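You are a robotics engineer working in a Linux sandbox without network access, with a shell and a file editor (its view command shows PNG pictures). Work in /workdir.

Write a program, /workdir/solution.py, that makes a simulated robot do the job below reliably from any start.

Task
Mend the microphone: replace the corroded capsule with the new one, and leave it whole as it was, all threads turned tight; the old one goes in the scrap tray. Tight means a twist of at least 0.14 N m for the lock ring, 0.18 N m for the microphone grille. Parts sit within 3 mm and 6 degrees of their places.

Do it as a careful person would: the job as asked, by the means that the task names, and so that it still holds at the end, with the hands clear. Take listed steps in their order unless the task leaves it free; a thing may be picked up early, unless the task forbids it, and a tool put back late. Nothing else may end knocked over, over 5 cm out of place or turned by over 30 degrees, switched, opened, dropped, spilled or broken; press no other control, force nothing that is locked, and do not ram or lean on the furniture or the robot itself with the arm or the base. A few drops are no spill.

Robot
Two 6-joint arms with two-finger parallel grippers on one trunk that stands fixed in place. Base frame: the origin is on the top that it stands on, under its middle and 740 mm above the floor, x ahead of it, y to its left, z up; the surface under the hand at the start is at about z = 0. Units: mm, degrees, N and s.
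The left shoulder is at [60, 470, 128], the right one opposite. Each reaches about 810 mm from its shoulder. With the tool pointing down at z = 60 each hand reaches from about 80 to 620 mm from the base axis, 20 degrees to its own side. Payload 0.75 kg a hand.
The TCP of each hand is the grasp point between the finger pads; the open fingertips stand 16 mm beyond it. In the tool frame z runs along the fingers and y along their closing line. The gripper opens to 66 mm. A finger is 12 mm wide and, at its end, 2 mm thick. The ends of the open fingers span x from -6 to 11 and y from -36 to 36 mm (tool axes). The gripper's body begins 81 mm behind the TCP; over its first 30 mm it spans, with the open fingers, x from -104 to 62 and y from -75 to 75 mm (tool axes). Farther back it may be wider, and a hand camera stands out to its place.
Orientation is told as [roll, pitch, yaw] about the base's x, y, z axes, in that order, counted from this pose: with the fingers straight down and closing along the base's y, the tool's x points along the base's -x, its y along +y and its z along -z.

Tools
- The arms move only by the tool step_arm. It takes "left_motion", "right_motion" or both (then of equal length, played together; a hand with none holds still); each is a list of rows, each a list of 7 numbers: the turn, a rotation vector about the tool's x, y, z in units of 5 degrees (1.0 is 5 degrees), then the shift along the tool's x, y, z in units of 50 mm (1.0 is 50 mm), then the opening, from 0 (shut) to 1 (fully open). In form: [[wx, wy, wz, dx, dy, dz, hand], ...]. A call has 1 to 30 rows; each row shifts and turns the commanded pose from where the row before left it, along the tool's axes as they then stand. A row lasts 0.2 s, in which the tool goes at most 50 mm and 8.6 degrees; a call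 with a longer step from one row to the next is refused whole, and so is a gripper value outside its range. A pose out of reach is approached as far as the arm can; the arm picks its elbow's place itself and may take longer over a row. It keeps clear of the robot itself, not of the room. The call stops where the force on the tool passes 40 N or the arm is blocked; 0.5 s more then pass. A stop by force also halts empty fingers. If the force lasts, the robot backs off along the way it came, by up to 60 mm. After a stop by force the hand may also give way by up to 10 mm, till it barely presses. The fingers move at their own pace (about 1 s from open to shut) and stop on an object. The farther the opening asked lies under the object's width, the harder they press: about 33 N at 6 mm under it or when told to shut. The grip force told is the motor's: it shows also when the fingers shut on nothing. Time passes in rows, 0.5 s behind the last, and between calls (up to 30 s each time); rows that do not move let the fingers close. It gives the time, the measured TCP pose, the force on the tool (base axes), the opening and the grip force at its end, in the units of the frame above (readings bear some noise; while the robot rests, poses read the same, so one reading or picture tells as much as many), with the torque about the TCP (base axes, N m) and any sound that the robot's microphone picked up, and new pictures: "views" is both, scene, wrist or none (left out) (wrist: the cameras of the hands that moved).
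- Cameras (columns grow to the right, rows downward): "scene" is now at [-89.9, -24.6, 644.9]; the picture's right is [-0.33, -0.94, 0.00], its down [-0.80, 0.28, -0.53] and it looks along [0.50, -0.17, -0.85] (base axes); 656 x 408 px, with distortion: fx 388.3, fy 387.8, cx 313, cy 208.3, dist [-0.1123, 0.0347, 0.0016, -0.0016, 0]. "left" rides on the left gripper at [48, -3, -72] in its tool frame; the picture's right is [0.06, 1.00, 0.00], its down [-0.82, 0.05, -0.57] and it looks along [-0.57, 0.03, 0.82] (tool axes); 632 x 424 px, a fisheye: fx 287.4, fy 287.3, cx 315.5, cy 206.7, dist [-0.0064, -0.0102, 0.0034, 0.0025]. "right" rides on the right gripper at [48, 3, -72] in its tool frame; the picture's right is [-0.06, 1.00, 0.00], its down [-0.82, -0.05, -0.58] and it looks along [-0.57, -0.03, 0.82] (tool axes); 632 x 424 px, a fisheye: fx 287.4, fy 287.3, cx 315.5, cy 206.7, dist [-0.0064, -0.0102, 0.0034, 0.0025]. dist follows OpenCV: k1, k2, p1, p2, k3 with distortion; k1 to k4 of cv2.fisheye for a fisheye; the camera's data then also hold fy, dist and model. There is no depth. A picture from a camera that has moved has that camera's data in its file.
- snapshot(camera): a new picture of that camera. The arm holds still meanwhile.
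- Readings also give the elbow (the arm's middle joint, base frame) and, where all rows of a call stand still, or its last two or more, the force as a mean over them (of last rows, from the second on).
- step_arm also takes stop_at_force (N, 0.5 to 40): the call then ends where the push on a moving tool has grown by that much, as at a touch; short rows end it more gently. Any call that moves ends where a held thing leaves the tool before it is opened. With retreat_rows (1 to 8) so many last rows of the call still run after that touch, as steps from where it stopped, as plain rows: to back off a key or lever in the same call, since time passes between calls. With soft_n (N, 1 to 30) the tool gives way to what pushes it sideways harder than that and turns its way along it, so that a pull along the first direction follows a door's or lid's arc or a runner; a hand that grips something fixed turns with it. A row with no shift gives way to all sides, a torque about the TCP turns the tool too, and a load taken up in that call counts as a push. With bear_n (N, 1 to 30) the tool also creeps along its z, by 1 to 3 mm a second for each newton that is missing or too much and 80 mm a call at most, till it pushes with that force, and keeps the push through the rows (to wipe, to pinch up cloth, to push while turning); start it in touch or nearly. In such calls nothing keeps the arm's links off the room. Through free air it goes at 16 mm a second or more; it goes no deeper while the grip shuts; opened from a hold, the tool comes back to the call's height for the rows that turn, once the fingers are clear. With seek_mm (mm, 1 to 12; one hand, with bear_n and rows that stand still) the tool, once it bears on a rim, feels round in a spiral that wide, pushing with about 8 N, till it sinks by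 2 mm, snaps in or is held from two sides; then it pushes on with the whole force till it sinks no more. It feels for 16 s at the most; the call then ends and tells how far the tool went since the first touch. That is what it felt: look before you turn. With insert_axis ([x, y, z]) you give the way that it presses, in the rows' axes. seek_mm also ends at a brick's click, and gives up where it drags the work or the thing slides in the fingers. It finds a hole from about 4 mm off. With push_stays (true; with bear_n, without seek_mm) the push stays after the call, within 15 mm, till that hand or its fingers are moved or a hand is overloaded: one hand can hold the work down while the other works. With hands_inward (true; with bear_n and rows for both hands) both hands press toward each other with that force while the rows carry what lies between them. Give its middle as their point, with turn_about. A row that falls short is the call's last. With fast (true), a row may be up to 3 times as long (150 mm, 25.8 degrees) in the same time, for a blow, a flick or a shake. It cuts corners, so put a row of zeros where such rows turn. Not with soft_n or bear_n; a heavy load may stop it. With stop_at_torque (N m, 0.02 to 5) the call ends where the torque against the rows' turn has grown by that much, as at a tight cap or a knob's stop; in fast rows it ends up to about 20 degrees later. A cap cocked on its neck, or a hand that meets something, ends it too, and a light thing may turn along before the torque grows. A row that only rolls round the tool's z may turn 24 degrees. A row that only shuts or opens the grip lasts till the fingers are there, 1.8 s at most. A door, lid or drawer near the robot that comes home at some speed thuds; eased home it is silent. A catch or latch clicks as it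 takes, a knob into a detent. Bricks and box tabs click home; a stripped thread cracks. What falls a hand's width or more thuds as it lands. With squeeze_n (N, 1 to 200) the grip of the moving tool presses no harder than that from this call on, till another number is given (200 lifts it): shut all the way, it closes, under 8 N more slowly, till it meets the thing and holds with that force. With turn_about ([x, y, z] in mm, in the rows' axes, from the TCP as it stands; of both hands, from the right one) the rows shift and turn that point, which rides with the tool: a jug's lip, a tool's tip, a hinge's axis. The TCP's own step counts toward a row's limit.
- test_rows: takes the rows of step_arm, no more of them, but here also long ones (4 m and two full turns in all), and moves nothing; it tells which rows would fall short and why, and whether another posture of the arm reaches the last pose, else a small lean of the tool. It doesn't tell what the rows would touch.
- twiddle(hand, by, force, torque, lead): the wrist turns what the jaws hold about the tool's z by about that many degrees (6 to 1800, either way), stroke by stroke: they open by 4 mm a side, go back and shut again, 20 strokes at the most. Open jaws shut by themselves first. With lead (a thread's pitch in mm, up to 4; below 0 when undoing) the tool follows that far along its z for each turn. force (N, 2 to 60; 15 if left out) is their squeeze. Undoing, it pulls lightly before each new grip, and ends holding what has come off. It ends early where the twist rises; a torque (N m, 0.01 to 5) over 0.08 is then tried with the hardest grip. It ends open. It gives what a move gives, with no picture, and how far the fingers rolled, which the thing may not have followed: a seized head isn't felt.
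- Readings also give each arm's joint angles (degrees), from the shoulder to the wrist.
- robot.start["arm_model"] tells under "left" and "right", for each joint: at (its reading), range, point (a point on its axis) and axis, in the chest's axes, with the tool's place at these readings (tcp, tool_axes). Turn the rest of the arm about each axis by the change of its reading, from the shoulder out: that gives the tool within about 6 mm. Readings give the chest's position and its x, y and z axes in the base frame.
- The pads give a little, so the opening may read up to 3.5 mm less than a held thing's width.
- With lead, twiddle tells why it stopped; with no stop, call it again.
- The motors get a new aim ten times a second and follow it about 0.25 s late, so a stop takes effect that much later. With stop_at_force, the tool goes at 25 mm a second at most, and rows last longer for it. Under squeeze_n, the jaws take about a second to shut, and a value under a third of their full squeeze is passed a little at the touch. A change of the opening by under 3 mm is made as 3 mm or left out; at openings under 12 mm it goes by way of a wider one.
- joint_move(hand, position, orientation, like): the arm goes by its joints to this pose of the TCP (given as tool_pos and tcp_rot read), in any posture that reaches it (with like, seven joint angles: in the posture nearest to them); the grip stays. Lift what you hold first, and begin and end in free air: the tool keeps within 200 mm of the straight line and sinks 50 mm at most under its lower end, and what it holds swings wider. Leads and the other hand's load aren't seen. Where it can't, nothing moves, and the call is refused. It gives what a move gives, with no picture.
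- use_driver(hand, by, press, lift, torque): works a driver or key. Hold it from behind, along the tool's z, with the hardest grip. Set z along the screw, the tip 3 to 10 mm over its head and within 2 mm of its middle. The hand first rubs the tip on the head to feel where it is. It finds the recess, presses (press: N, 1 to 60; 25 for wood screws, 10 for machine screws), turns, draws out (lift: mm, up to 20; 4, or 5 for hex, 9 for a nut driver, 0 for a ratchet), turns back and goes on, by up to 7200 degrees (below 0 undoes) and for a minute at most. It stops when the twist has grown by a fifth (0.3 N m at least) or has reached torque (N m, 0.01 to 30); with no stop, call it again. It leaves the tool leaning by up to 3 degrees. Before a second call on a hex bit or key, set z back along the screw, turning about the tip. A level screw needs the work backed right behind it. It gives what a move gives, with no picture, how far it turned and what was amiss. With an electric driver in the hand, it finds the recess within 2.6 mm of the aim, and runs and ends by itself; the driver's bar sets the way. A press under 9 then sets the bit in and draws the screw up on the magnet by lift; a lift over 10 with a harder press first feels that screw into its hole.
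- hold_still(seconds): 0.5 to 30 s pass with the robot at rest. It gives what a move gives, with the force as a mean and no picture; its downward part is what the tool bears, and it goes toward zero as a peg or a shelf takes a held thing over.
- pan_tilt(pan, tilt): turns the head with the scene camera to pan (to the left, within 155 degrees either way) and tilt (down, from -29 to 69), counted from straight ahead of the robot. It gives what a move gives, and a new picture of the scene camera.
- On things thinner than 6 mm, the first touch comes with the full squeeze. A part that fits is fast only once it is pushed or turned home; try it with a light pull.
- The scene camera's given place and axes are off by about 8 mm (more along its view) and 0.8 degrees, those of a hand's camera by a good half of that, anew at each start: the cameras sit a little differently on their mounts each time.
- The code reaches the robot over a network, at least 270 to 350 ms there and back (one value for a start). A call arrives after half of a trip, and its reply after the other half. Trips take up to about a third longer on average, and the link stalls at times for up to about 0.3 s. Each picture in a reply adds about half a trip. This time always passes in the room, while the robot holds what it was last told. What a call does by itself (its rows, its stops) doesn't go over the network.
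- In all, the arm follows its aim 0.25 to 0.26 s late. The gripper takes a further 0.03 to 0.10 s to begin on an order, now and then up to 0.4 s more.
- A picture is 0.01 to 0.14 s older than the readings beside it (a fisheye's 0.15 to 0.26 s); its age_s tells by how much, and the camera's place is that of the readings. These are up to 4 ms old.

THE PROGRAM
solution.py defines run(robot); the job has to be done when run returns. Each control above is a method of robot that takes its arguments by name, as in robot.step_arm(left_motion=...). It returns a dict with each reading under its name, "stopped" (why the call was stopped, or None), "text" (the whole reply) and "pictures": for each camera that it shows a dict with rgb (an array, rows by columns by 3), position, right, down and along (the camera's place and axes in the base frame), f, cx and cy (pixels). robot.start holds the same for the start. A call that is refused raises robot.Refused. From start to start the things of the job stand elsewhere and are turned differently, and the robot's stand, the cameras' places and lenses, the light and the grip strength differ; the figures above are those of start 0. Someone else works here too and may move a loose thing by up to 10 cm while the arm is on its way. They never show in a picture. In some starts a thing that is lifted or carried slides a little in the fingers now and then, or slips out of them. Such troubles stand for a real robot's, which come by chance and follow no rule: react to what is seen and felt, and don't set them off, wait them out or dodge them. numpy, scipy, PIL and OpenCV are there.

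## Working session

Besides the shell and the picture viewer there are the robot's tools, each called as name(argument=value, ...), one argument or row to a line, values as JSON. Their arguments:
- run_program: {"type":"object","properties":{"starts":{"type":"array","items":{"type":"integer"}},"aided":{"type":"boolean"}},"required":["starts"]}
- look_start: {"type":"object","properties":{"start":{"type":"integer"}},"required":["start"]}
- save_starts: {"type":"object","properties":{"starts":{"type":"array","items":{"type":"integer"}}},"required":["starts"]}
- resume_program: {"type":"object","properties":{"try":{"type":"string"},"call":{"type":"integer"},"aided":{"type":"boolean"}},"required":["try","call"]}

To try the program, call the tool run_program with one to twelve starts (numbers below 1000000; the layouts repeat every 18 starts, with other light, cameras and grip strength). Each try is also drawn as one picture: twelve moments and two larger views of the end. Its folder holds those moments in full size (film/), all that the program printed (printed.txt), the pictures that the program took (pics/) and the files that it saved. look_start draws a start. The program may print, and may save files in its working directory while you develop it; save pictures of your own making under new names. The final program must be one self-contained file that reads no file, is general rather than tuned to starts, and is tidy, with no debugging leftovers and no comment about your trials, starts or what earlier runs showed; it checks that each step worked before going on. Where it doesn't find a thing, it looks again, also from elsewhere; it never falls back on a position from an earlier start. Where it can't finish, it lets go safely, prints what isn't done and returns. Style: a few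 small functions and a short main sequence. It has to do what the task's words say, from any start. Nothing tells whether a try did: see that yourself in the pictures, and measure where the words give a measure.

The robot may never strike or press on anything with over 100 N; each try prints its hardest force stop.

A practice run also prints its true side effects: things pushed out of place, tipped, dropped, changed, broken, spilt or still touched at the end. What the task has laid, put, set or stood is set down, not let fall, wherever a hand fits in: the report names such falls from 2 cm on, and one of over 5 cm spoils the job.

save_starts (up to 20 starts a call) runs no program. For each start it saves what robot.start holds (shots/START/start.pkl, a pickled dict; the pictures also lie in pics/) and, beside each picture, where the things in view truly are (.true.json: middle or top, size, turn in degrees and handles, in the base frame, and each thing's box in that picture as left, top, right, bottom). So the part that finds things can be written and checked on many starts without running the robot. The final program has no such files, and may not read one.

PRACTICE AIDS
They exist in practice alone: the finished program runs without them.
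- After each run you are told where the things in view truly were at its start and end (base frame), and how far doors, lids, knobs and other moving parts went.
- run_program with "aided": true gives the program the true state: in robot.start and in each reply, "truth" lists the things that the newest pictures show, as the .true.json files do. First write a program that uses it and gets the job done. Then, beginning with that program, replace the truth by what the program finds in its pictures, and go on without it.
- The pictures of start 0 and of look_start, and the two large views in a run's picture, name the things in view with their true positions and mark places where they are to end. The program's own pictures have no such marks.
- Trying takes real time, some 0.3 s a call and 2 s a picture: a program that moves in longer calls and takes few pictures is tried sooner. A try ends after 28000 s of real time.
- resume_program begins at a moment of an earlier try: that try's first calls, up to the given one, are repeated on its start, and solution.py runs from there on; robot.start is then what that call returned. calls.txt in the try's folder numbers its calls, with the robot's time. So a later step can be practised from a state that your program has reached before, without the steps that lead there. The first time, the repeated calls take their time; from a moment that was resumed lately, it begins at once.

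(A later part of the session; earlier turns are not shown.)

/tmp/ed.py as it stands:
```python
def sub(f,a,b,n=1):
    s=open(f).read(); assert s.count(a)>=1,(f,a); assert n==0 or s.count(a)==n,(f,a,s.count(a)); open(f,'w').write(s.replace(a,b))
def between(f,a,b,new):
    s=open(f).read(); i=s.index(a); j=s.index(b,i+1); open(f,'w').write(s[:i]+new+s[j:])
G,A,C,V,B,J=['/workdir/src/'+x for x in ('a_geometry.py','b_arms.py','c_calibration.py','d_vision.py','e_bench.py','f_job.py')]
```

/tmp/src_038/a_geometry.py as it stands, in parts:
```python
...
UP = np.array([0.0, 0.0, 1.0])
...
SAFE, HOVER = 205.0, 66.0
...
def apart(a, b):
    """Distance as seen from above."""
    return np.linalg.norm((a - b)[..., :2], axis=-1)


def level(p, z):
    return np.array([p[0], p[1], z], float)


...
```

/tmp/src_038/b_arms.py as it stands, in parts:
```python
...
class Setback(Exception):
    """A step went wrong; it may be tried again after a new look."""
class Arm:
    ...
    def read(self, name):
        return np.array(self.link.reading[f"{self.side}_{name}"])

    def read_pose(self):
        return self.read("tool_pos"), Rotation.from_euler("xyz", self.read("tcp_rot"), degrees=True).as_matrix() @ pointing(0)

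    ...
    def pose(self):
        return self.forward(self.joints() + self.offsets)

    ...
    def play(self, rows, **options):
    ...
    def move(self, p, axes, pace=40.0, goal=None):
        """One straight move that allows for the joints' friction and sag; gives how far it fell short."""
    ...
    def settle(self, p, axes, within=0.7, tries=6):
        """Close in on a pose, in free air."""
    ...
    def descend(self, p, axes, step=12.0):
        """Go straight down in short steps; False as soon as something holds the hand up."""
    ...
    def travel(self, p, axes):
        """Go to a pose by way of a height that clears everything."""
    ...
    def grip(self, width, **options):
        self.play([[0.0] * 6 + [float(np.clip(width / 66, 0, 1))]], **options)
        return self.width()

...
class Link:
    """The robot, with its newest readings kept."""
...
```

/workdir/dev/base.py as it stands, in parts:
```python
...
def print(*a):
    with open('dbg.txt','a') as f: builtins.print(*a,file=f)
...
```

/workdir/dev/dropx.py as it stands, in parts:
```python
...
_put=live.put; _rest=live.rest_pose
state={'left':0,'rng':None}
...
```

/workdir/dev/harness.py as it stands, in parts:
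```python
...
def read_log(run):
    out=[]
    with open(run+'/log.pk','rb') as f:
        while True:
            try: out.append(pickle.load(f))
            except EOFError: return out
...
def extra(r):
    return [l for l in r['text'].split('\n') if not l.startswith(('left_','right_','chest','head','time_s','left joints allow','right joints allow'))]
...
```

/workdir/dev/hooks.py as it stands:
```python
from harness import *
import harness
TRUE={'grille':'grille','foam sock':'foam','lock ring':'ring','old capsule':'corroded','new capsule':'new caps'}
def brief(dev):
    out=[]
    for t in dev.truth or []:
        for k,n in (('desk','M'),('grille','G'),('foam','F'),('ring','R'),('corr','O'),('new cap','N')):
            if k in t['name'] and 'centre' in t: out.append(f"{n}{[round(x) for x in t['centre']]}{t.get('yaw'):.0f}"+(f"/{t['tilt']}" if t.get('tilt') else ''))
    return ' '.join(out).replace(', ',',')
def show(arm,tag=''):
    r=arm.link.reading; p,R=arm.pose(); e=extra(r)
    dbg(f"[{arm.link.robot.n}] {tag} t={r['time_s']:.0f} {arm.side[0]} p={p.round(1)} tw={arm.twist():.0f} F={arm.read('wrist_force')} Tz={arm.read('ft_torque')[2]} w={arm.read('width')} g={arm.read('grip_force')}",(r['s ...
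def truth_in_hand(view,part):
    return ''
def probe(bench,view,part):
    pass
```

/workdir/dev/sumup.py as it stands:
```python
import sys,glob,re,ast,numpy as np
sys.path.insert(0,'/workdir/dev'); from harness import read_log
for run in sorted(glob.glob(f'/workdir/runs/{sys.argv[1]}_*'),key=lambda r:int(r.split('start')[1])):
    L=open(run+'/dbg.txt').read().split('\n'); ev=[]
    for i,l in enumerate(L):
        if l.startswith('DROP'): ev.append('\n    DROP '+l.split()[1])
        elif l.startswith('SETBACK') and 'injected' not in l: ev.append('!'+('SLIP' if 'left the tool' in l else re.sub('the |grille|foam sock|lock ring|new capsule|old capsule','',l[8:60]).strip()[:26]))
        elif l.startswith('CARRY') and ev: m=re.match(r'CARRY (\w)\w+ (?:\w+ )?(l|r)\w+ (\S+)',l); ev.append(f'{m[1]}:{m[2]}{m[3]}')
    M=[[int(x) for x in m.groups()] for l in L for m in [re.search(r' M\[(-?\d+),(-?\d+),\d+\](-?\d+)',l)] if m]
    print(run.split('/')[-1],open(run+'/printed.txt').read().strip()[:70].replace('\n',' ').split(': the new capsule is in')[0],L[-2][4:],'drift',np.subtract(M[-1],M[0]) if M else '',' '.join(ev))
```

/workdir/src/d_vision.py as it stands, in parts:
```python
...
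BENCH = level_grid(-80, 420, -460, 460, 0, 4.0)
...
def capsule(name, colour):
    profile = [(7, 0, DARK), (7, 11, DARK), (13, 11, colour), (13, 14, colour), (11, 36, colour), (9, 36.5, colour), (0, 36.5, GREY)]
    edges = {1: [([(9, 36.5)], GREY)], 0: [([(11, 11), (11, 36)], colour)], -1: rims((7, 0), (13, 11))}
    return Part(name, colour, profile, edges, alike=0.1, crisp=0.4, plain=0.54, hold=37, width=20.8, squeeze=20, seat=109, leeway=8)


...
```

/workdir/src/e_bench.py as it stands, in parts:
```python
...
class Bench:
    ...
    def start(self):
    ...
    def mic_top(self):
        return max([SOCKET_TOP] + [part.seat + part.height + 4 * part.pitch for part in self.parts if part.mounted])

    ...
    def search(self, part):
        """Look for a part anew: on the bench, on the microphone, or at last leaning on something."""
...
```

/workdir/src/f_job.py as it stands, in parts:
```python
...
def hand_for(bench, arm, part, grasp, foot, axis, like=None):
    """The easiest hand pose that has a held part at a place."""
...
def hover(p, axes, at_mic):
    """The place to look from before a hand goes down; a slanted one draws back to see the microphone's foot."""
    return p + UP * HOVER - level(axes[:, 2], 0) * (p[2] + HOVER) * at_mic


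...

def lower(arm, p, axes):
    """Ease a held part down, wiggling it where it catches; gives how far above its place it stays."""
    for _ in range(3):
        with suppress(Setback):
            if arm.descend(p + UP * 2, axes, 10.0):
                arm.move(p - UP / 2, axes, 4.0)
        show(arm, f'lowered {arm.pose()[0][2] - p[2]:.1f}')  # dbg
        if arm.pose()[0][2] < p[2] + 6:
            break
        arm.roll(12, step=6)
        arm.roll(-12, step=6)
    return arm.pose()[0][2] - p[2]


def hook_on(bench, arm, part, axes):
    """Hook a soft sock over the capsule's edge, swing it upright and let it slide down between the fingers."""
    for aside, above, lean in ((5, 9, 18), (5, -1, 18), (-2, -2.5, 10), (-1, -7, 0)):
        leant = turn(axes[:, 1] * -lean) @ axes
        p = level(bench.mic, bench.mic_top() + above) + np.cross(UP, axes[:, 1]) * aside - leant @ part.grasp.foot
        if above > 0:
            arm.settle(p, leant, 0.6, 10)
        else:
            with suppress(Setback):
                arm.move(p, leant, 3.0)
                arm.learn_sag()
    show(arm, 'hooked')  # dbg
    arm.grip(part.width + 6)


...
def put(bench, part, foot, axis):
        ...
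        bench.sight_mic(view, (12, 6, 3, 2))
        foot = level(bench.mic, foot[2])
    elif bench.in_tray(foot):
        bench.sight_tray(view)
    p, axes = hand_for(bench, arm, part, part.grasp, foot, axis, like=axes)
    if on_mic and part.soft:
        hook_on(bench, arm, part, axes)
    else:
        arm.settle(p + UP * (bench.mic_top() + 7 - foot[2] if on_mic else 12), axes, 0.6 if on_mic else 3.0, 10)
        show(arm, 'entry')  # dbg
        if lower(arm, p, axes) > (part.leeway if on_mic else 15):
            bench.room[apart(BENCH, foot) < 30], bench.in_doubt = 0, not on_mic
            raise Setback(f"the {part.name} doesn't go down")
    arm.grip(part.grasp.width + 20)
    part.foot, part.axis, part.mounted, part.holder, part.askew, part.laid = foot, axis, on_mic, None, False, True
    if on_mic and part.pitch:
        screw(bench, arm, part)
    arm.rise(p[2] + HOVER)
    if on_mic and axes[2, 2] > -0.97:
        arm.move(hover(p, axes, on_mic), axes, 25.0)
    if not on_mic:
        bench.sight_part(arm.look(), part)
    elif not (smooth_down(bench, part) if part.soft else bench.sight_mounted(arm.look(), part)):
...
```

View /tmp/m.png

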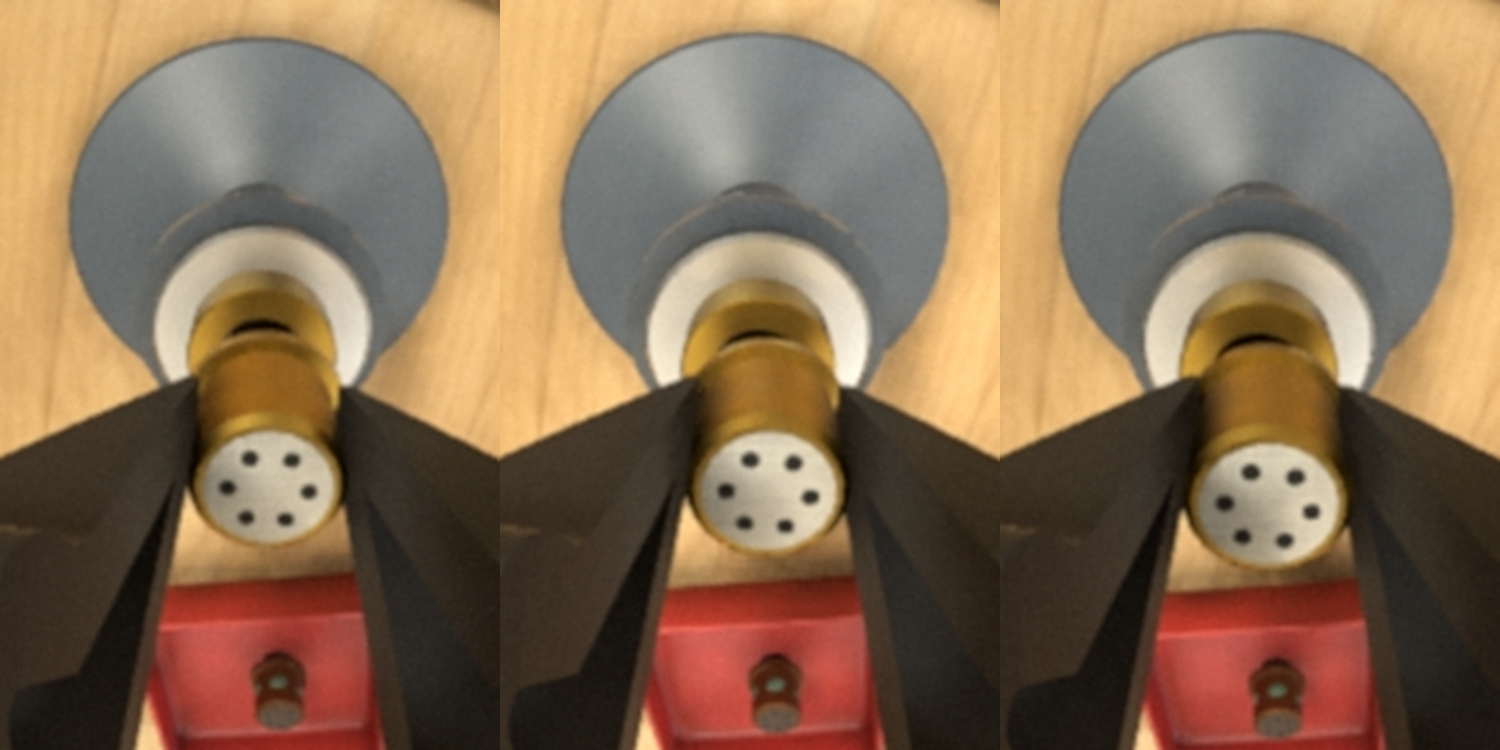

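```bash
cd /workdir; cat > solution.py <<'E'
import sys; sys.path.insert(0,'/workdir/dev')
from live import *
def run(robot):
    link=Link(robot); link.reading=fat(read_log('/workdir/runs/040_start2000')[0][2]); arm=Arm(link,'left'); arm.opening=0.0
    link.reading=robot.start; arm.aim=arm.read_pose()
    def tell(tag,pic=True):
        r=arm.play([[0.]*7],views='wrist') if pic else link.reading
        t=[(t['centre'],t['tilt']) for t in r.get('truth',[]) if 'new caps' in t['name'] or 'desk' in t['name']] if pic else ''
        print(tag,arm.pose()[0].round(1),arm.read('wrist_force'),t)
    p,axes=arm.pose(); p=level(p,142.2)
    for k in range(4):
        arm.settle(p+UP*16,axes,0.6,10); tell('up')
        ok=arm.descend(p+UP*2,axes,6.0); tell(f'tap {ok}',False)
    arm.settle(p+UP*14,axes,0.6,10); tell('up')
    r=arm.play([[0.]*7]*2,bear_n=5,seek_mm=4); print(r['time_s'],extra(r)); tell('seek')
E
grep -c "" /dev/null; python - <<'E'
import re,glob
for f in sorted(glob.glob('/workdir/runs/0[23]*/dbg.txt')):
    name=None; low=[]
    for l in open(f):
        if l.startswith(('CARRY','SETBACK','END')):
            if len(low)>1: print(f.split('/')[-2],name,low)
            low=[]
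            if l.startswith('CARRY'): name=l.split()[1]+' '+l.split('->')[1].strip()[:26]
        m=re.search(r'lowered (\S+)',l)
        if m: low.append(m[1])
E
```

```text
0
026_start0 new [271.29  -5.29 109.  ] [0. ['9.1', '1.7']
026_start12 lock [178.02   1.4  114.7 ] [0. ['16.4', '-2.0']
033_start13 new [181.15 -11.41 109.  ] [0. ['10.8', '10.8', '0.9']
038_start40 new [212. -60. 109.] [0. 0. 1. ['9.5', '0.3']
```

resume_program(
  try="039_start2000",
  call=212,
  aided=true,
)

```text
start 2000: the program ran to its end; ended at 427 s after 32 calls; force stops 0; side effects: mic capsule is still touched; picture: runs/044_start2000/film.png
truly, at the start (base frame, mm): desk microphone middle [176.0, 15.0, 60.0], turned -108.0 degrees; new capsule middle [225.0, 170.0, 29.0], turned -90.0 degrees; microphone grille middle [176.0, 15.0, 134.0], turned -108.0 degrees; scrap tray top [229.0, -184.0, 4.0], turned -71.0 degrees; microphone board middle [285.0, 220.0, 11.0], turned -90.0 degrees; scrap tray middle [229.0, -184.0, 15.0], turned -71.0 degrees; microphone leaflet middle [571.0, -28.0, 133.0], turned -95.0 degrees; blue plug middle [449.0, 296.0, 15.0], turned 49.0 degrees; blue plug middle [487.0, 296.0, 15.0], turned 42.0 degrees; red plug middle [521.0, 296.0, 15.0], turned 42.0 degrees; teal t-shirt middle [522.0, -352.0, 44.0], its own corners (two of the hem, then the upper outer ends) [[428.0, -360.0, 4.0], [532.0, -333.0, 2.0], [441.0, -481.0, 12.0], [453.0, -293.0, 1.0]], the middle of its top edge [632.0, -384.0, 4.0], 12% lying open; red plug middle [559.0, 296.0, 15.0], turned 76.0 degrees; blue patch lead middle [468.0, 393.0, 11.0]; short lead board middle [540.0, 360.0, 5.0], turned -90.0 degrees; orange plug middle [593.0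, 296.0, 15.0], turned 54.0 degrees; red patch lead middle [540.0, 392.0, 11.0]
truly, at the end (base frame, mm): desk microphone middle [176.0, 15.0, 60.0], turned -108.0 degrees; new capsule middle [176.0, 10.0, 131.0], turned -113.0 degrees; foam sock middle [301.0, 208.0, 24.0], turned -75.0 degrees; lock ring middle [231.0, 258.0, 16.0], turned -73.0 degrees; microphone grille middle [121.0, 149.0, 34.0], turned -25.0 degrees; corroded capsule middle [233.0, -178.0, 22.0], turned -128.0 degrees; scrap tray top [229.0, -183.0, 4.0], turned -71.0 degrees; scrap tray middle [229.0, -183.0, 15.0], turned -71.0 degrees; microphone board middle [285.0, 220.0, 11.0], turned -90.0 degrees; teal t-shirt middle [522.0, -352.0, 44.0], its own corners (two of the hem, then the upper outer ends) [[428.0, -360.0, 4.0], [532.0, -333.0, 2.0], [441.0, -481.0, 12.0], [453.0, -293.0, 1.0]], the middle of its top edge [632.0, -384.0, 4.0], 12% lying open; microphone leaflet middle [571.0, -28.0, 133.0], turned -95.0 degrees; blue plug middle [487.0, 296.0, 15.0], turned 42.0 degrees
up [177.8  11.8 155.9] [ 0.2 -3.4  1.2] [([176.0, 15.0, 60.0], 0), ([177.0, 13.0, 140.0], 0)]
tap False [177.8  12.  153.8] [ 0.4 -2.8 13.5] 
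up [178.2  11.6 157.9] [ 0.  -1.5 -1.3] [([176.0, 15.0, 60.0], 0), ([177.0, 13.0, 142.0], 1)]
tap False [178.2  11.1 153.9] [-0.2 -3.1 14.4] 
up [177.8  11.3 158.5] [-0.6  1.2 -0.8] [([176.0, 15.0, 60.0], 0), ([177.0, 13.0, 143.0], 1)]
tap False [178.3  10.3 153.2] [ 0.1 -0.7 15. ] 
up [178.   11.1 158.2] [ 0.3 -1.1 -1.4] [([176.0, 15.0, 60.0], 0), ([177.0, 12.0, 143.0], 0)]
tap False [179.2  10.9 152.7] [ 0.3 -3.3 12.3] 
up [178.2  11.3 155.8] [-0.1  1.8 -1.9] [([176.0, 15.0, 60.0], 0), ([177.0, 13.0, 141.0], 0)]
425.4 ['the left tool went since the first touch: [-0.9, -1.2, -10.7]', 'stopped in row 2 (left hand): it sank and bears again, or is held from two sides; the commanded pose is now the measured one']
seek [177.9   6.6 142.5] [ 0.6 -2.1  3.4] [([176.0, 15.0, 60.0], 0), ([176.0, 10.0, 131.0], 21)]
```

```bash
cd /workdir; python - <<'E'
exec(open('/tmp/ed.py').read())
between(J,"def lower(","def hook_on(",'''def lower(arm, p, axes, rise, within):
    """Ease a held part down from a height, and anew a little aside while it catches; gives how far above its place it stays."""
    for aside in product((0, 2, -2), (0, 2, -2), (0,)):
        at = p + aside
        arm.settle(at + UP * rise, axes, within, 10)
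        show(arm, 'entry')  # dbg
        with suppress(Setback):
            if arm.descend(at + UP * 2, axes, 6.0):
                arm.move(at - UP / 2, axes, 4.0)
        show(arm, f'lowered {arm.pose()[0][2] - p[2]:.1f}')  # dbg
        if arm.pose()[0][2] < p[2] + 6:
            break
    return arm.pose()[0][2] - p[2]


''')
sub(J,"""    else:
        arm.settle(p + UP * (bench.mic_top() + 7 - foot[2] if on_mic else 12), axes, 0.6 if on_mic else 3.0, 10)
        show(arm, 'entry')  # dbg
        if lower(arm, p, axes) > (part.leeway if on_mic else 15):
            bench.room[apart(BENCH, foot) < 30], bench.in_doubt = 0, not on_mic
            raise Setback(f"the {part.name} doesn't go down")
""","""    elif on_mic and lower(arm, p, axes, bench.mic_top() + 7 - foot[2], 0.6) > part.leeway:
        raise Setback(f"the {part.name} doesn't go onto the microphone")
    elif not on_mic and lower(arm, p, axes, 12, 3.0) > 15:
        bench.room[apart(BENCH, foot) < 30], bench.in_doubt = 0, True
        raise Setback(f"something lies under the {part.name}")
""")
sub(V,"seat=109, leeway=8)","seat=109, leeway=6)")
E
cat >> dev/dropx.py <<'E'
def drop_mic(bench,part,foot,axis):
    arm,rng=part.holder,state['rng']; wide=min(1,(part.grasp.width+12)/66)
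    if apart(foot,bench.mic)<20:
        p,axes=hand_for(bench,arm,part,part.grasp,foot,axis); arm.travel(hover(p,axes,True),axes); p=p+UP*(bench.mic_top()+7-foot[2])
    else: p,axes=arm.pose()
    a=rng.uniform(0,6.28); r=rng.uniform(0,14)
    arm.move(level(p,rng.uniform(p[2],max(SAFE,p[2]+10)))+r*np.array([np.cos(a),np.sin(a),0]),axes,25.0)
    arm.grip(wide*66); arm.aim=arm.read_pose(); arm.grip(0); dbg('DROP',part.name,arm.pose()[0],'aside',round(r,1))
    raise Setback('injected')
def install_mic(prob,seed=0,bias=0.0):
    seen=set(); _lower=live.lower
    def put2(bench,part,foot,axis):
        if state['rng'] is None: state['rng']=np.random.default_rng(int(bench.link.robot.start['pictures']['left']['rgb'].sum())+seed)
        key=part.name,bool(apart(foot,bench.mic)<20)
        if key not in seen and (key[1] or apart(part.holder.pose()[0],bench.mic)<40):
            seen.add(key)
            if state['rng'].random()<prob: return drop_mic(bench,part,foot,axis)
        return _put(bench,part,foot,axis)
    def lower(arm,p,axes,rise,within):
        a=state['rng'].uniform(0,6.28)
        if within<1 and bias: dbg('BIAS',round(np.degrees(a))); p=p+bias*np.array([np.cos(a),np.sin(a),0])
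        return _lower(arm,p,axes,rise,within)
    live.put=put2; live.lower=lower
    return live.run
E
printf "import sys; sys.path.insert(0,'/workdir/dev')\nimport dropx\nrun=dropx.install_mic(0.4,1,2.0)\n" > solution.py
```

```text
(no output)
```

run_program(
  starts=[2002,2003,2004,2005,2006,2007,2008,2009],
  aided=true,
)

```text
start 2002: the program ran to its end; ended at 1079 s after 556 calls; force stops 0; side effects: none; picture: runs/045_start2002/film.png
truly, at the start (base frame, mm): desk microphone middle [218.0, -63.0, 60.0], turned -99.0 degrees; new capsule middle [123.0, 104.0, 12.0], turned -102.0 degrees; microphone grille middle [218.0, -63.0, 134.0], turned -99.0 degrees; scrap tray top [223.0, -235.0, 4.0], turned -98.0 degrees; scrap tray middle [223.0, -235.0, 15.0], turned -98.0 degrees; blue patch lead middle [468.0, 343.0, 11.0]; red patch lead middle [540.0, 342.0, 11.0]; teal t-shirt middle [522.0, -402.0, 44.0], its own corners (two of the hem, then the upper outer ends) [[428.0, -410.0, 4.0], [532.0, -383.0, 2.0], [441.0, -531.0, 12.0], [453.0, -343.0, 1.0]], the middle of its top edge [632.0, -434.0, 4.0], 12% lying open; short lead board middle [540.0, 310.0, 5.0], turned -90.0 degrees; blue plug middle [449.0, 246.0, 15.0], turned 49.0 degrees; blue plug middle [487.0, 246.0, 15.0], turned 42.0 degrees; orange patch lead middle [612.0, 343.0, 11.0]; microphone leaflet middle [556.0, -69.0, 133.0], turned -80.0 degrees; red plug middle [521.0, 246.0, 15.0], turned 42.0 degrees; red plug middle [559.0, 246.0, 15.0], turned 76.0 degrees; orange plug middle [593.0, 246.0, 15.0], turned 54.0 degrees
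truly, at the end (base frame, mm): desk microphone middle [218.0, -63.0, 60.0], turned -99.0 degrees; new capsule middle [218.0, -62.0, 127.0], turned -75.0 degrees; foam sock middle [352.0, -167.0, 15.0], turned -167.0 degrees; lock ring middle [112.0, 176.0, 18.0], turned -143.0 degrees; microphone grille middle [115.0, -163.0, 34.0], turned -37.0 degrees; corroded capsule middle [222.0, -234.0, 22.0], turned -108.0 degrees; scrap tray top [223.0, -235.0, 4.0], turned -98.0 degrees; scrap tray middle [223.0, -235.0, 15.0], turned -98.0 degrees; microphone board middle [285.0, 170.0, 11.0], turned -90.0 degrees; blue plug middle [449.0, 246.0, 15.0], turned 49.0 degrees; blue patch lead middle [468.0, 343.0, 11.0]; blue plug middle [487.0, 246.0, 15.0], turned 42.0 degrees; teal t-shirt middle [522.0, -402.0, 44.0], its own corners (two of the hem, then the upper outer ends) [[428.0, -410.0, 4.0], [532.0, -383.0, 2.0], [441.0, -531.0, 12.0], [453.0, -343.0, 1.0]], the middle of its top edge [632.0, -434.0, 4.0], 12% lying open; red plug middle [521.0, 246.0, 15.0], turned 42.0 degrees; red patch lead middle [540.0, 342.0, 11.0]; short lead board middle [540.0, 310.0, 5.0], turned -90.0 degrees
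Not done: the lock ring can't be brought to its place: no hand pose suits the lock ring

start 2003: the program ran to its end; ended at 1392 s after 790 calls; force stops 0; side effects: none; picture: runs/045_start2003/film.png
truly, at the start (base frame, mm): desk microphone middle [171.0, -5.0, 60.0], turned -60.0 degrees; new capsule middle [135.0, 172.0, 18.0], turned -145.0 degrees; microphone grille middle [171.0, -5.0, 134.0], turned -60.0 degrees; scrap tray top [278.0, -196.0, 4.0], turned -81.0 degrees; scrap tray middle [278.0, -196.0, 15.0], turned -81.0 degrees; microphone board middle [285.0, 211.0, 11.0], turned -89.0 degrees; blue plug middle [449.0, 296.0, 15.0], turned 49.0 degrees; microphone leaflet middle [544.0, -5.0, 133.0], turned -90.0 degrees; blue plug middle [487.0, 296.0, 15.0], turned 42.0 degrees; red plug middle [521.0, 296.0, 15.0], turned 42.0 degrees; teal t-shirt middle [522.0, -352.0, 44.0], its own corners (two of the hem, then the upper outer ends) [[428.0, -360.0, 4.0], [532.0, -334.0, 2.0], [441.0, -481.0, 12.0], [453.0, -293.0, 1.0]], the middle of its top edge [632.0, -384.0, 4.0], 12% lying open; red plug middle [559.0, 296.0, 15.0], turned 76.0 degrees; blue patch lead middle [468.0, 393.0, 11.0]; orange plug middle [593.0, 296.0, 15.0], turned 54.0 degrees; short lead board middle [540.0, 360.0, 5.0], turned -90.0 degrees; red patch lead middle [540.0, 392.0, 11.0]
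truly, at the end (base frame, mm): desk microphone middle [177.0, -10.0, 60.0], turned 34.0 degrees; microphone grille middle [177.0, -10.0, 134.0], turned -67.0 degrees; corroded capsule middle [277.0, -193.0, 22.0], turned 15.0 degrees; scrap tray top [278.0, -196.0, 4.0], turned -81.0 degrees; scrap tray middle [278.0, -196.0, 15.0], turned -81.0 degrees; microphone board middle [285.0, 211.0, 11.0], turned -89.0 degrees; blue plug middle [449.0, 296.0, 15.0], turned 49.0 degrees; blue patch lead middle [468.0, 393.0, 11.0]; teal t-shirt middle [522.0, -352.0, 44.0], its own corners (two of the hem, then the upper outer ends) [[428.0, -360.0, 4.0], [532.0, -334.0, 2.0], [441.0, -481.0, 12.0], [453.0, -293.0, 1.0]], the middle of its top edge [632.0, -384.0, 4.0], 12% lying open; blue plug middle [487.0, 296.0, 15.0], turned 42.0 degrees; red plug middle [521.0, 296.0, 15.0], turned 42.0 degrees; red patch lead middle [540.0, 392.0, 11.0]; short lead board middle [540.0, 360.0, 5.0], turned -90.0 degrees; red plug middle [559.0, 296.0, 15.0], turned 76.0 degrees; orange plug middle [593.0, 296.0, 15.0], turned 54.0 degrees
Done: the new capsule is in, both threads are tight and the old capsule is in the scrap tray.

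start 2004: the program ran to its end; ended at 1187 s after 690 calls; force stops 0; side effects: none; picture: runs/045_start2004/film.png
truly, at the start (base frame, mm): desk microphone middle [300.0, -15.0, 60.0], turned -76.0 degrees; new capsule middle [109.0, 209.0, 12.0], turned 49.0 degrees; microphone grille middle [300.0, -15.0, 134.0], turned -76.0 degrees; scrap tray top [190.0, -184.0, 4.0], turned -91.0 degrees; microphone board middle [262.0, 203.0, 11.0], turned -97.0 degrees; scrap tray middle [190.0, -184.0, 15.0], turned -91.0 degrees; microphone leaflet middle [582.0, -2.0, 133.0], turned -85.0 degrees; blue plug middle [449.0, 296.0, 15.0], turned 49.0 degrees; blue plug middle [487.0, 296.0, 15.0], turned 42.0 degrees; red plug middle [521.0, 296.0, 15.0], turned 42.0 degrees; teal t-shirt middle [522.0, -352.0, 44.0], its own corners (two of the hem, then the upper outer ends) [[428.0, -360.0, 4.0], [532.0, -334.0, 2.0], [441.0, -481.0, 12.0], [453.0, -293.0, 1.0]], the middle of its top edge [632.0, -384.0, 4.0], 12% lying open; red plug middle [559.0, 296.0, 15.0], turned 76.0 degrees
truly, at the end (base frame, mm): desk microphone middle [301.0, -15.0, 60.0], turned -77.0 degrees; microphone grille middle [301.0, -15.0, 134.0], turned -31.0 degrees; corroded capsule middle [191.0, -183.0, 22.0], turned -75.0 degrees; scrap tray top [190.0, -184.0, 4.0], turned -91.0 degrees; microphone board middle [262.0, 203.0, 11.0], turned -97.0 degrees; scrap tray middle [190.0, -184.0, 15.0], turned -91.0 degrees; blue plug middle [449.0, 296.0, 15.0], turned 49.0 degrees; blue patch lead middle [468.0, 393.0, 11.0]; blue plug middle [487.0, 296.0, 15.0], turned 42.0 degrees; teal t-shirt middle [522.0, -352.0, 44.0], its own corners (two of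 the hem, then the upper outer ends) [[428.0, -360.0, 4.0], [532.0, -334.0, 2.0], [441.0, -481.0, 12.0], [453.0, -293.0, 1.0]], the middle of its top edge [632.0, -384.0, 4.0], 12% lying open; red plug middle [521.0, 296.0, 15.0], turned 42.0 degrees; red patch lead middle [540.0, 392.0, 11.0]; short lead board middle [540.0, 360.0, 5.0], turned -90.0 degrees; red plug middle [559.0, 296.0, 15.0], turned 76.0 degrees; orange plug middle [593.0, 296.0, 15.0], turned 54.0 degrees
Done: the new capsule is in, both threads are tight and the old capsule is in the scrap tray.

start 2005: the program ran to its end; ended at 1218 s after 639 calls; force stops 0; side effects: none; picture: runs/045_start2005/film.png
truly, at the start (base frame, mm): desk microphone middle [174.0, 61.0, 60.0], turned -115.0 degrees; new capsule middle [155.0, 221.0, 18.0], turned 115.0 degrees; microphone grille middle [174.0, 61.0, 134.0], turned -115.0 degrees; scrap tray top [197.0, -134.0, 4.0], turned -78.0 degrees; microphone board middle [285.0, 270.0, 11.0], turned -90.0 degrees; blue plug middle [449.0, 346.0, 15.0], turned 49.0 degrees; blue plug middle [487.0, 346.0, 15.0], turned 42.0 degrees; red plug middle [521.0, 346.0, 15.0], turned 42.0 degrees; blue patch lead middle [468.0, 443.0, 11.0]; teal t-shirt middle [522.0, -302.0, 44.0], its own corners (two of the hem, then the upper outer ends) [[428.0, -310.0, 4.0], [532.0, -283.0, 2.0], [441.0, -431.0, 12.0], [453.0, -243.0, 1.0]], the middle of its top edge [632.0, -334.0, 4.0], 12% lying open; red plug middle [559.0, 346.0, 15.0], turned 76.0 degrees; short lead board middle [540.0, 410.0, 5.0], turned -90.0 degrees; red patch lead middle [540.0, 442.0, 11.0]; orange plug middle [593.0, 346.0, 15.0], turned 54.0 degrees
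truly, at the end (base frame, mm): desk microphone middle [174.0, 61.0, 60.0], turned -115.0 degrees; new capsule middle [174.0, 61.0, 127.0], turned 98.0 degrees; foam sock middle [112.0, 97.0, 19.0], turned -56.0 degrees; lock ring middle [174.0, 61.0, 119.0], turned -3.0 degrees; microphone grille middle [90.0, 182.0, 34.0], turned -107.0 degrees; corroded capsule middle [194.0, -133.0, 22.0], turned -126.0 degrees; scrap tray top [197.0, -134.0, 4.0], turned -78.0 degrees; microphone board middle [285.0, 270.0, 11.0], turned -90.0 degrees; scrap tray middle [197.0, -134.0, 15.0], turned -78.0 degrees; blue plug middle [449.0, 346.0, 15.0], turned 49.0 degrees; blue plug middle [487.0, 346.0, 15.0], turned 42.0 degrees; blue patch lead middle [468.0, 443.0, 11.0]; teal t-shirt middle [522.0, -302.0, 44.0], its own corners (two of the hem, then the upper outer ends) [[428.0, -310.0, 4.0], [532.0, -283.0, 2.0], [441.0, -431.0, 12.0], [453.0, -243.0, 1.0]], the middle of its top edge [632.0, -334.0, 4.0], 12% lying open; red plug middle [521.0, 346.0, 15.0], turned 42.0 degrees; short lead board middle [540.0, 410.0, 5.0], turned -90.0 degrees; red plug middle [559.0, 346.0, 15.0], turned 76.0 degrees
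Not done: the foam sock can't be brought to its place: no hand can get at the foam sock

start 2006: the program ran to its end; ended at 629 s after 322 calls; force stops 0; side effects: none; picture: runs/045_start2006/film.png
truly, at the start (base frame, mm): desk microphone middle [288.0, -8.0, 60.0], turned -115.0 degrees; new capsule middle [132.0, 38.0, 18.0], turned -101.0 degrees; microphone grille middle [288.0, -8.0, 134.0], turned -115.0 degrees; scrap tray top [270.0, -186.0, 4.0], turned -76.0 degrees; scrap tray middle [270.0, -186.0, 15.0], turned -76.0 degrees; microphone leaflet middle [532.0, -31.0, 133.0], turned -96.0 degrees; microphone board middle [277.0, 235.0, 11.0], turned -83.0 degrees; teal t-shirt middle [522.0, -352.0, 44.0], its own corners (two of the hem, then the upper outer ends) [[428.0, -360.0, 4.0], [532.0, -334.0, 2.0], [441.0, -481.0, 12.0], [453.0, -293.0, 1.0]], the middle of its top edge [632.0, -384.0, 4.0], 12% lying open; blue plug middle [449.0, 296.0, 15.0], turned 49.0 degrees; blue plug middle [487.0, 296.0, 15.0], turned 42.0 degrees; red plug middle [521.0, 296.0, 15.0], turned 42.0 degrees; red plug middle [559.0, 296.0, 15.0], turned 76.0 degrees; blue patch lead middle [468.0, 393.0, 11.0]
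truly, at the end (base frame, mm): desk microphone middle [288.0, -9.0, 60.0], turned -115.0 degrees; new capsule middle [132.0, 38.0, 18.0], turned -101.0 degrees; foam sock middle [132.0, -164.0, 15.0], turned -94.0 degrees; lock ring middle [289.0, -9.0, 138.0], turned 65.0 degrees; microphone grille middle [154.0, -65.0, 34.0], turned -55.0 degrees; corroded capsule middle [288.0, -8.0, 127.0], turned -113.0 degrees; scrap tray top [270.0, -186.0, 4.0], turned -76.0 degrees; microphone board middle [277.0, 235.0, 11.0], turned -83.0 degrees; scrap tray middle [270.0, -186.0, 15.0], turned -76.0 degrees; blue plug middle [449.0, 296.0, 15.0], turned 49.0 degrees; blue patch lead middle [468.0, 393.0, 11.0]; blue plug middle [487.0, 296.0, 15.0], turned 42.0 degrees; teal t-shirt middle [522.0, -352.0, 44.0], its own corners (two of the hem, then the upper outer ends) [[428.0, -360.0, 4.0], [532.0, -334.0, 2.0], [441.0, -481.0, 12.0], [453.0, -293.0, 1.0]], the middle of its top edge [632.0, -384.0, 4.0], 12% lying open; red plug middle [521.0, 296.0, 15.0], turned 42.0 degrees; red patch lead middle [540.0, 392.0, 11.0]; short lead board middle [540.0, 360.0, 5.0], turned -90.0 degrees
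Not done: the old capsule can't be found

start 2007: the program ran to its end; ended at 1317 s after 739 calls; force stops 0; side effects: none; picture: runs/045_start2007/film.png
truly, at the start (base frame, mm): desk microphone middle [152.0, -82.0, 60.0], turned -86.0 degrees; new capsule middle [117.0, 33.0, 18.0], turned -14.0 degrees; microphone grille middle [152.0, -82.0, 134.0], turned -86.0 degrees; scrap tray top [141.0, -234.0, 4.0], turned -97.0 degrees; teal t-shirt middle [472.0, -402.0, 44.0], its own corners (two of the hem, then the upper outer ends) [[378.0, -410.0, 4.0], [482.0, -383.0, 2.0], [391.0, -531.0, 12.0], [403.0, -343.0, 1.0]], the middle of its top edge [582.0, -434.0, 4.0], 12% lying open; blue patch lead middle [418.0, 343.0, 11.0]; red patch lead middle [490.0, 342.0, 11.0]; blue plug middle [399.0, 246.0, 15.0], turned 49.0 degrees; short lead board middle [490.0, 310.0, 5.0], turned -90.0 degrees; blue plug middle [437.0, 246.0, 15.0], turned 42.0 degrees; scrap tray middle [141.0, -234.0, 15.0], turned -97.0 degrees; red plug middle [471.0, 246.0, 15.0], turned 42.0 degrees; orange patch lead middle [562.0, 343.0, 11.0]; red plug middle [509.0, 246.0, 15.0], turned 76.0 degrees; microphone board middle [235.0, 170.0, 11.0], turned -90.0 degrees
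truly, at the end (base frame, mm): desk microphone middle [152.0, -82.0, 60.0], turned -87.0 degrees; microphone grille middle [152.0, -82.0, 134.0], turned -8.0 degrees; corroded capsule middle [145.0, -233.0, 22.0], turned -86.0 degrees; scrap tray top [141.0, -234.0, 4.0], turned -97.0 degrees; scrap tray middle [141.0, -234.0, 15.0], turned -97.0 degrees; microphone board middle [235.0, 170.0, 11.0], turned -90.0 degrees; blue plug middle [399.0, 246.0, 15.0], turned 49.0 degrees; blue patch lead middle [418.0, 343.0, 11.0]; blue plug middle [437.0, 246.0, 15.0], turned 42.0 degrees; teal t-shirt middle [472.0, -400.0, 37.0], its own corners (two of the hem, then the upper outer ends) [[376.0, -413.0, 4.0], [484.0, -385.0, 2.0], [394.0, -533.0, 13.0], [403.0, -344.0, 1.0]], the middle of its top edge [583.0, -435.0, 4.0], 12% lying open; red plug middle [471.0, 246.0, 15.0], turned 42.0 degrees; red patch lead middle [490.0, 342.0, 11.0]; short lead board middle [490.0, 310.0, 5.0], turned -90.0 degrees; red plug middle [509.0, 246.0, 15.0], turned 76.0 degrees; orange plug middle [543.0, 246.0, 15.0], turned 54.0 degrees; microphone leaflet middle [528.0, -87.0, 133.0], turned -91.0 degrees
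Done: the new capsule is in, both threads are tight and the old capsule is in the scrap tray.

start 2008: the program ran to its end; ended at 758 s after 413 calls; force stops 0; side effects: none; picture: runs/045_start2008/film.png
truly, at the start (base frame, mm): desk microphone middle [311.0, 53.0, 60.0], turned -55.0 degrees; new capsule middle [113.0, 211.0, 18.0], turned -158.0 degrees; microphone grille middle [311.0, 53.0, 134.0], turned -55.0 degrees; scrap tray top [161.0, -126.0, 4.0], turned -86.0 degrees; microphone board middle [235.0, 270.0, 11.0], turned -90.0 degrees; scrap tray middle [161.0, -126.0, 15.0], turned -86.0 degrees; microphone leaflet middle [534.0, 18.0, 133.0], turned -86.0 degrees; blue plug middle [399.0, 346.0, 15.0], turned 49.0 degrees; blue plug middle [437.0, 346.0, 15.0], turned 42.0 degrees; red plug middle [471.0, 346.0, 15.0], turned 42.0 degrees; red plug middle [509.0, 346.0, 15.0], turned 76.0 degrees; teal t-shirt middle [472.0, -303.0, 44.0], its own corners (two of the hem, then the upper outer ends) [[378.0, -310.0, 4.0], [482.0, -284.0, 2.0], [391.0, -431.0, 12.0], [403.0, -243.0, 1.0]], the middle of its top edge [582.0, -334.0, 4.0], 12% lying open; blue patch lead middle [418.0, 443.0, 11.0]; orange plug middle [543.0, 346.0, 15.0], turned 54.0 degrees; short lead board middle [490.0, 410.0, 5.0], turned -90.0 degrees; orange plug middle [581.0, 346.0, 15.0], turned 153.0 degrees
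truly, at the end (base frame, mm): desk microphone middle [286.0, 36.0, 60.0], turned -24.0 degrees; new capsule middle [431.0, 267.0, 12.0], turned -113.0 degrees; foam sock middle [278.0, 239.0, 24.0], turned 7.0 degrees; lock ring middle [232.0, 284.0, 16.0], turned -28.0 degrees; microphone grille middle [152.0, 92.0, 34.0], turned -155.0 degrees; corroded capsule middle [156.0, -124.0, 22.0], turned -10.0 degrees; scrap tray top [161.0, -126.0, 4.0], turned -86.0 degrees; microphone board middle [235.0, 270.0, 11.0], turned -90.0 degrees; blue plug middle [399.0, 346.0, 15.0], turned 49.0 degrees; blue plug middle [437.0, 346.0, 15.0], turned 42.0 degrees; scrap tray middle [161.0, -126.0, 15.0], turned -86.0 degrees; teal t-shirt middle [472.0, -303.0, 44.0], its own corners (two of the hem, then the upper outer ends) [[378.0, -310.0, 4.0], [482.0, -284.0, 2.0], [391.0, -431.0, 12.0], [403.0, -243.0, 1.0]], the middle of its top edge [582.0, -334.0, 4.0], 12% lying open; blue patch lead middle [418.0, 443.0, 11.0]; red plug middle [471.0, 346.0, 15.0], turned 42.0 degrees; red plug middle [509.0, 346.0, 15.0], turned 76.0 degrees; short lead board middle [490.0, 410.0, 5.0], turned -90.0 degrees
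Not done: the new capsule can't be found

start 2009: the program ran to its end; ended at 599 s after 306 calls; force stops 0; side effects: none; picture: runs/045_start2009/film.png
truly, at the start (base frame, mm): desk microphone middle [209.0, 9.0, 60.0], turned -80.0 degrees; new capsule middle [195.0, 172.0, 29.0], turned -92.0 degrees; microphone grille middle [209.0, 9.0, 134.0], turned -80.0 degrees; scrap tray top [242.0, -187.0, 4.0], turned -87.0 degrees; scrap tray middle [242.0, -187.0, 15.0], turned -87.0 degrees; microphone board middle [257.0, 220.0, 11.0], turned -92.0 degrees; microphone leaflet middle [540.0, 3.0, 133.0], turned -91.0 degrees; blue plug middle [449.0, 296.0, 15.0], turned 49.0 degrees; blue plug middle [487.0, 296.0, 15.0], turned 42.0 degrees; red plug middle [521.0, 296.0, 15.0], turned 42.0 degrees; teal t-shirt middle [522.0, -352.0, 44.0], its own corners (two of the hem, then the upper outer ends) [[428.0, -360.0, 4.0], [532.0, -334.0, 2.0], [441.0, -481.0, 12.0], [453.0, -293.0, 1.0]], the middle of its top edge [632.0, -384.0, 4.0], 12% lying open; red plug middle [559.0, 296.0, 15.0], turned 76.0 degrees; blue patch lead middle [468.0, 393.0, 11.0]; short lead board middle [540.0, 360.0, 5.0], turned -90.0 degrees; orange plug middle [593.0, 296.0, 15.0], turned 54.0 degrees; red patch lead middle [540.0, 392.0, 11.0]
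truly, at the end (base frame, mm): desk microphone middle [209.0, 9.0, 60.0], turned -80.0 degrees; new capsule middle [195.0, 172.0, 29.0], turned -92.0 degrees; foam sock middle [279.0, 173.0, 24.0], turned -61.0 degrees; lock ring middle [207.0, 7.0, 138.0], turned 71.0 degrees; microphone grille middle [106.0, 130.0, 34.0], turned -27.0 degrees; corroded capsule middle [209.0, 8.0, 127.0], turned -79.0 degrees; scrap tray top [242.0, -187.0, 4.0], turned -87.0 degrees; scrap tray middle [242.0, -187.0, 15.0], turned -87.0 degrees; teal t-shirt middle [522.0, -352.0, 44.0], its own corners (two of the hem, then the upper outer ends) [[428.0, -360.0, 4.0], [532.0, -334.0, 2.0], [441.0, -481.0, 12.0], [453.0, -293.0, 1.0]], the middle of its top edge [632.0, -384.0, 4.0], 12% lying open
Not done: the lock ring can't be found
```

```bash
cd /workdir; python dev/sumup.py 045; for s in 2002 2003 2004 2005 2007 2008; do echo $s $(grep -o "lowered [-0-9.]*\|^CARRY [a-z]*\|BIAS.*" runs/045_start$s/dbg.txt | awk '/BIAS/{p=1; printf "| %s:", c; next} /CARRY/{p=0; c=$2} p&&/lowered/{printf " %s",$2}'); done
```

```text
045_start2002 Not done: the lock ring can't be brought to its place: no hand pose su calls 556 sim 1078.7 cpu 39 drift [0 0 0] 
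    DROP foam l:r0 o:r0 n:l90 n:l45 n:l-15 l:r0 
    DROP lock l:l45 l:r-45 !isn't where it was l:l135 l:l45 !isn't where it was l:l45 !isn't where it was l:l135 l:l45 !isn't where it was l:l45 l:r-45 !isn't where it was l:l135 !no hand pose suits l:l135 l:l45 !isn't where it was l:l45 !no hand pose suits
045_start2003 Done calls 790 sim 1391.5 cpu 36 drift [ 6 -5 94] 
    DROP grille g:r0 !microphone isn't where it  g:l0 !microphone isn't where it  g:l0 f:r0 
    DROP foam f:r0 l:r0 
    DROP lock l:r0 o:r0 n:l0 l:r0 f:r0 g:l0
045_start2004 Done calls 690 sim 1186.5 cpu 36 drift [ 1  0 -1] 
    DROP new n:r0 l:r0 
    DROP lock l:r165 !hand met something on its  l:r165 !hand met something on its  l:l165 l:l135 !no hand pose suits l:l135 l:l45 l:r-30 l:r0 f:r0 g:r0
045_start2005 Not done: the foam sock can't be brought to its place: no hand can get calls 639 sim 1218.3 cpu 49 drift [0 0 0] 
    DROP foam l:l0 
    DROP lock l:l0 o:r-15 n:l0 !SLIP n:l45 n:l0 l:l0 f:l0 
    DROP foam !no hand can get at !no hand can get at !no hand can get at !no hand can get at !no hand can get at !no hand can get at !no hand can get at !no hand can get at !no hand can get at !no hand can get at !no hand can get at !no hand can get at !no hand can get at
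045_start2006 Not done: the old capsule can't be found calls 322 sim 628.7 cpu 23 drift [ 0 -1  0] 
    DROP lock o:r-15 !isn't on microphone
045_start2007 Done calls 739 sim 1317.0 cpu 37 drift [ 0  0 -1] 
    DROP lock o:r0 n:r0 l:r135 l:r45 !isn't where it was l:r45 l:r0 !fingers missed l:r135 l:r45 !isn't where it was l:r45 l:r0 
    DROP lock l:l135 l:l45 l:r-30 l:r0 f:r0 
    DROP foam f:l-30 g:r0
045_start2008 Not done: the new capsule can't be found calls 413 sim 758.1 cpu 24 drift [-25 -17  31] 
    DROP grille g:l0 !microphone isn't where it  g:l0 f:l0 l:l0 o:r-15 n:l0 
    DROP new
045_start2009 Not done: the lock ring can't be found calls 306 sim 598.7 cpu 23 drift [0 0 0] 
    DROP lock
2002 | new: 0.3
2003 | new: 0.4| lock: 17.8 17.8 -0.9| grille: 3.2
2004 | new: 10.7 10.8 -0.1| lock: 5.8| grille: 2.1
2005 | new: 2.1| lock: 2.4
2007 | new: 0.3| lock: 17.0 16.9 3.2| grille: 1.1
2008
```

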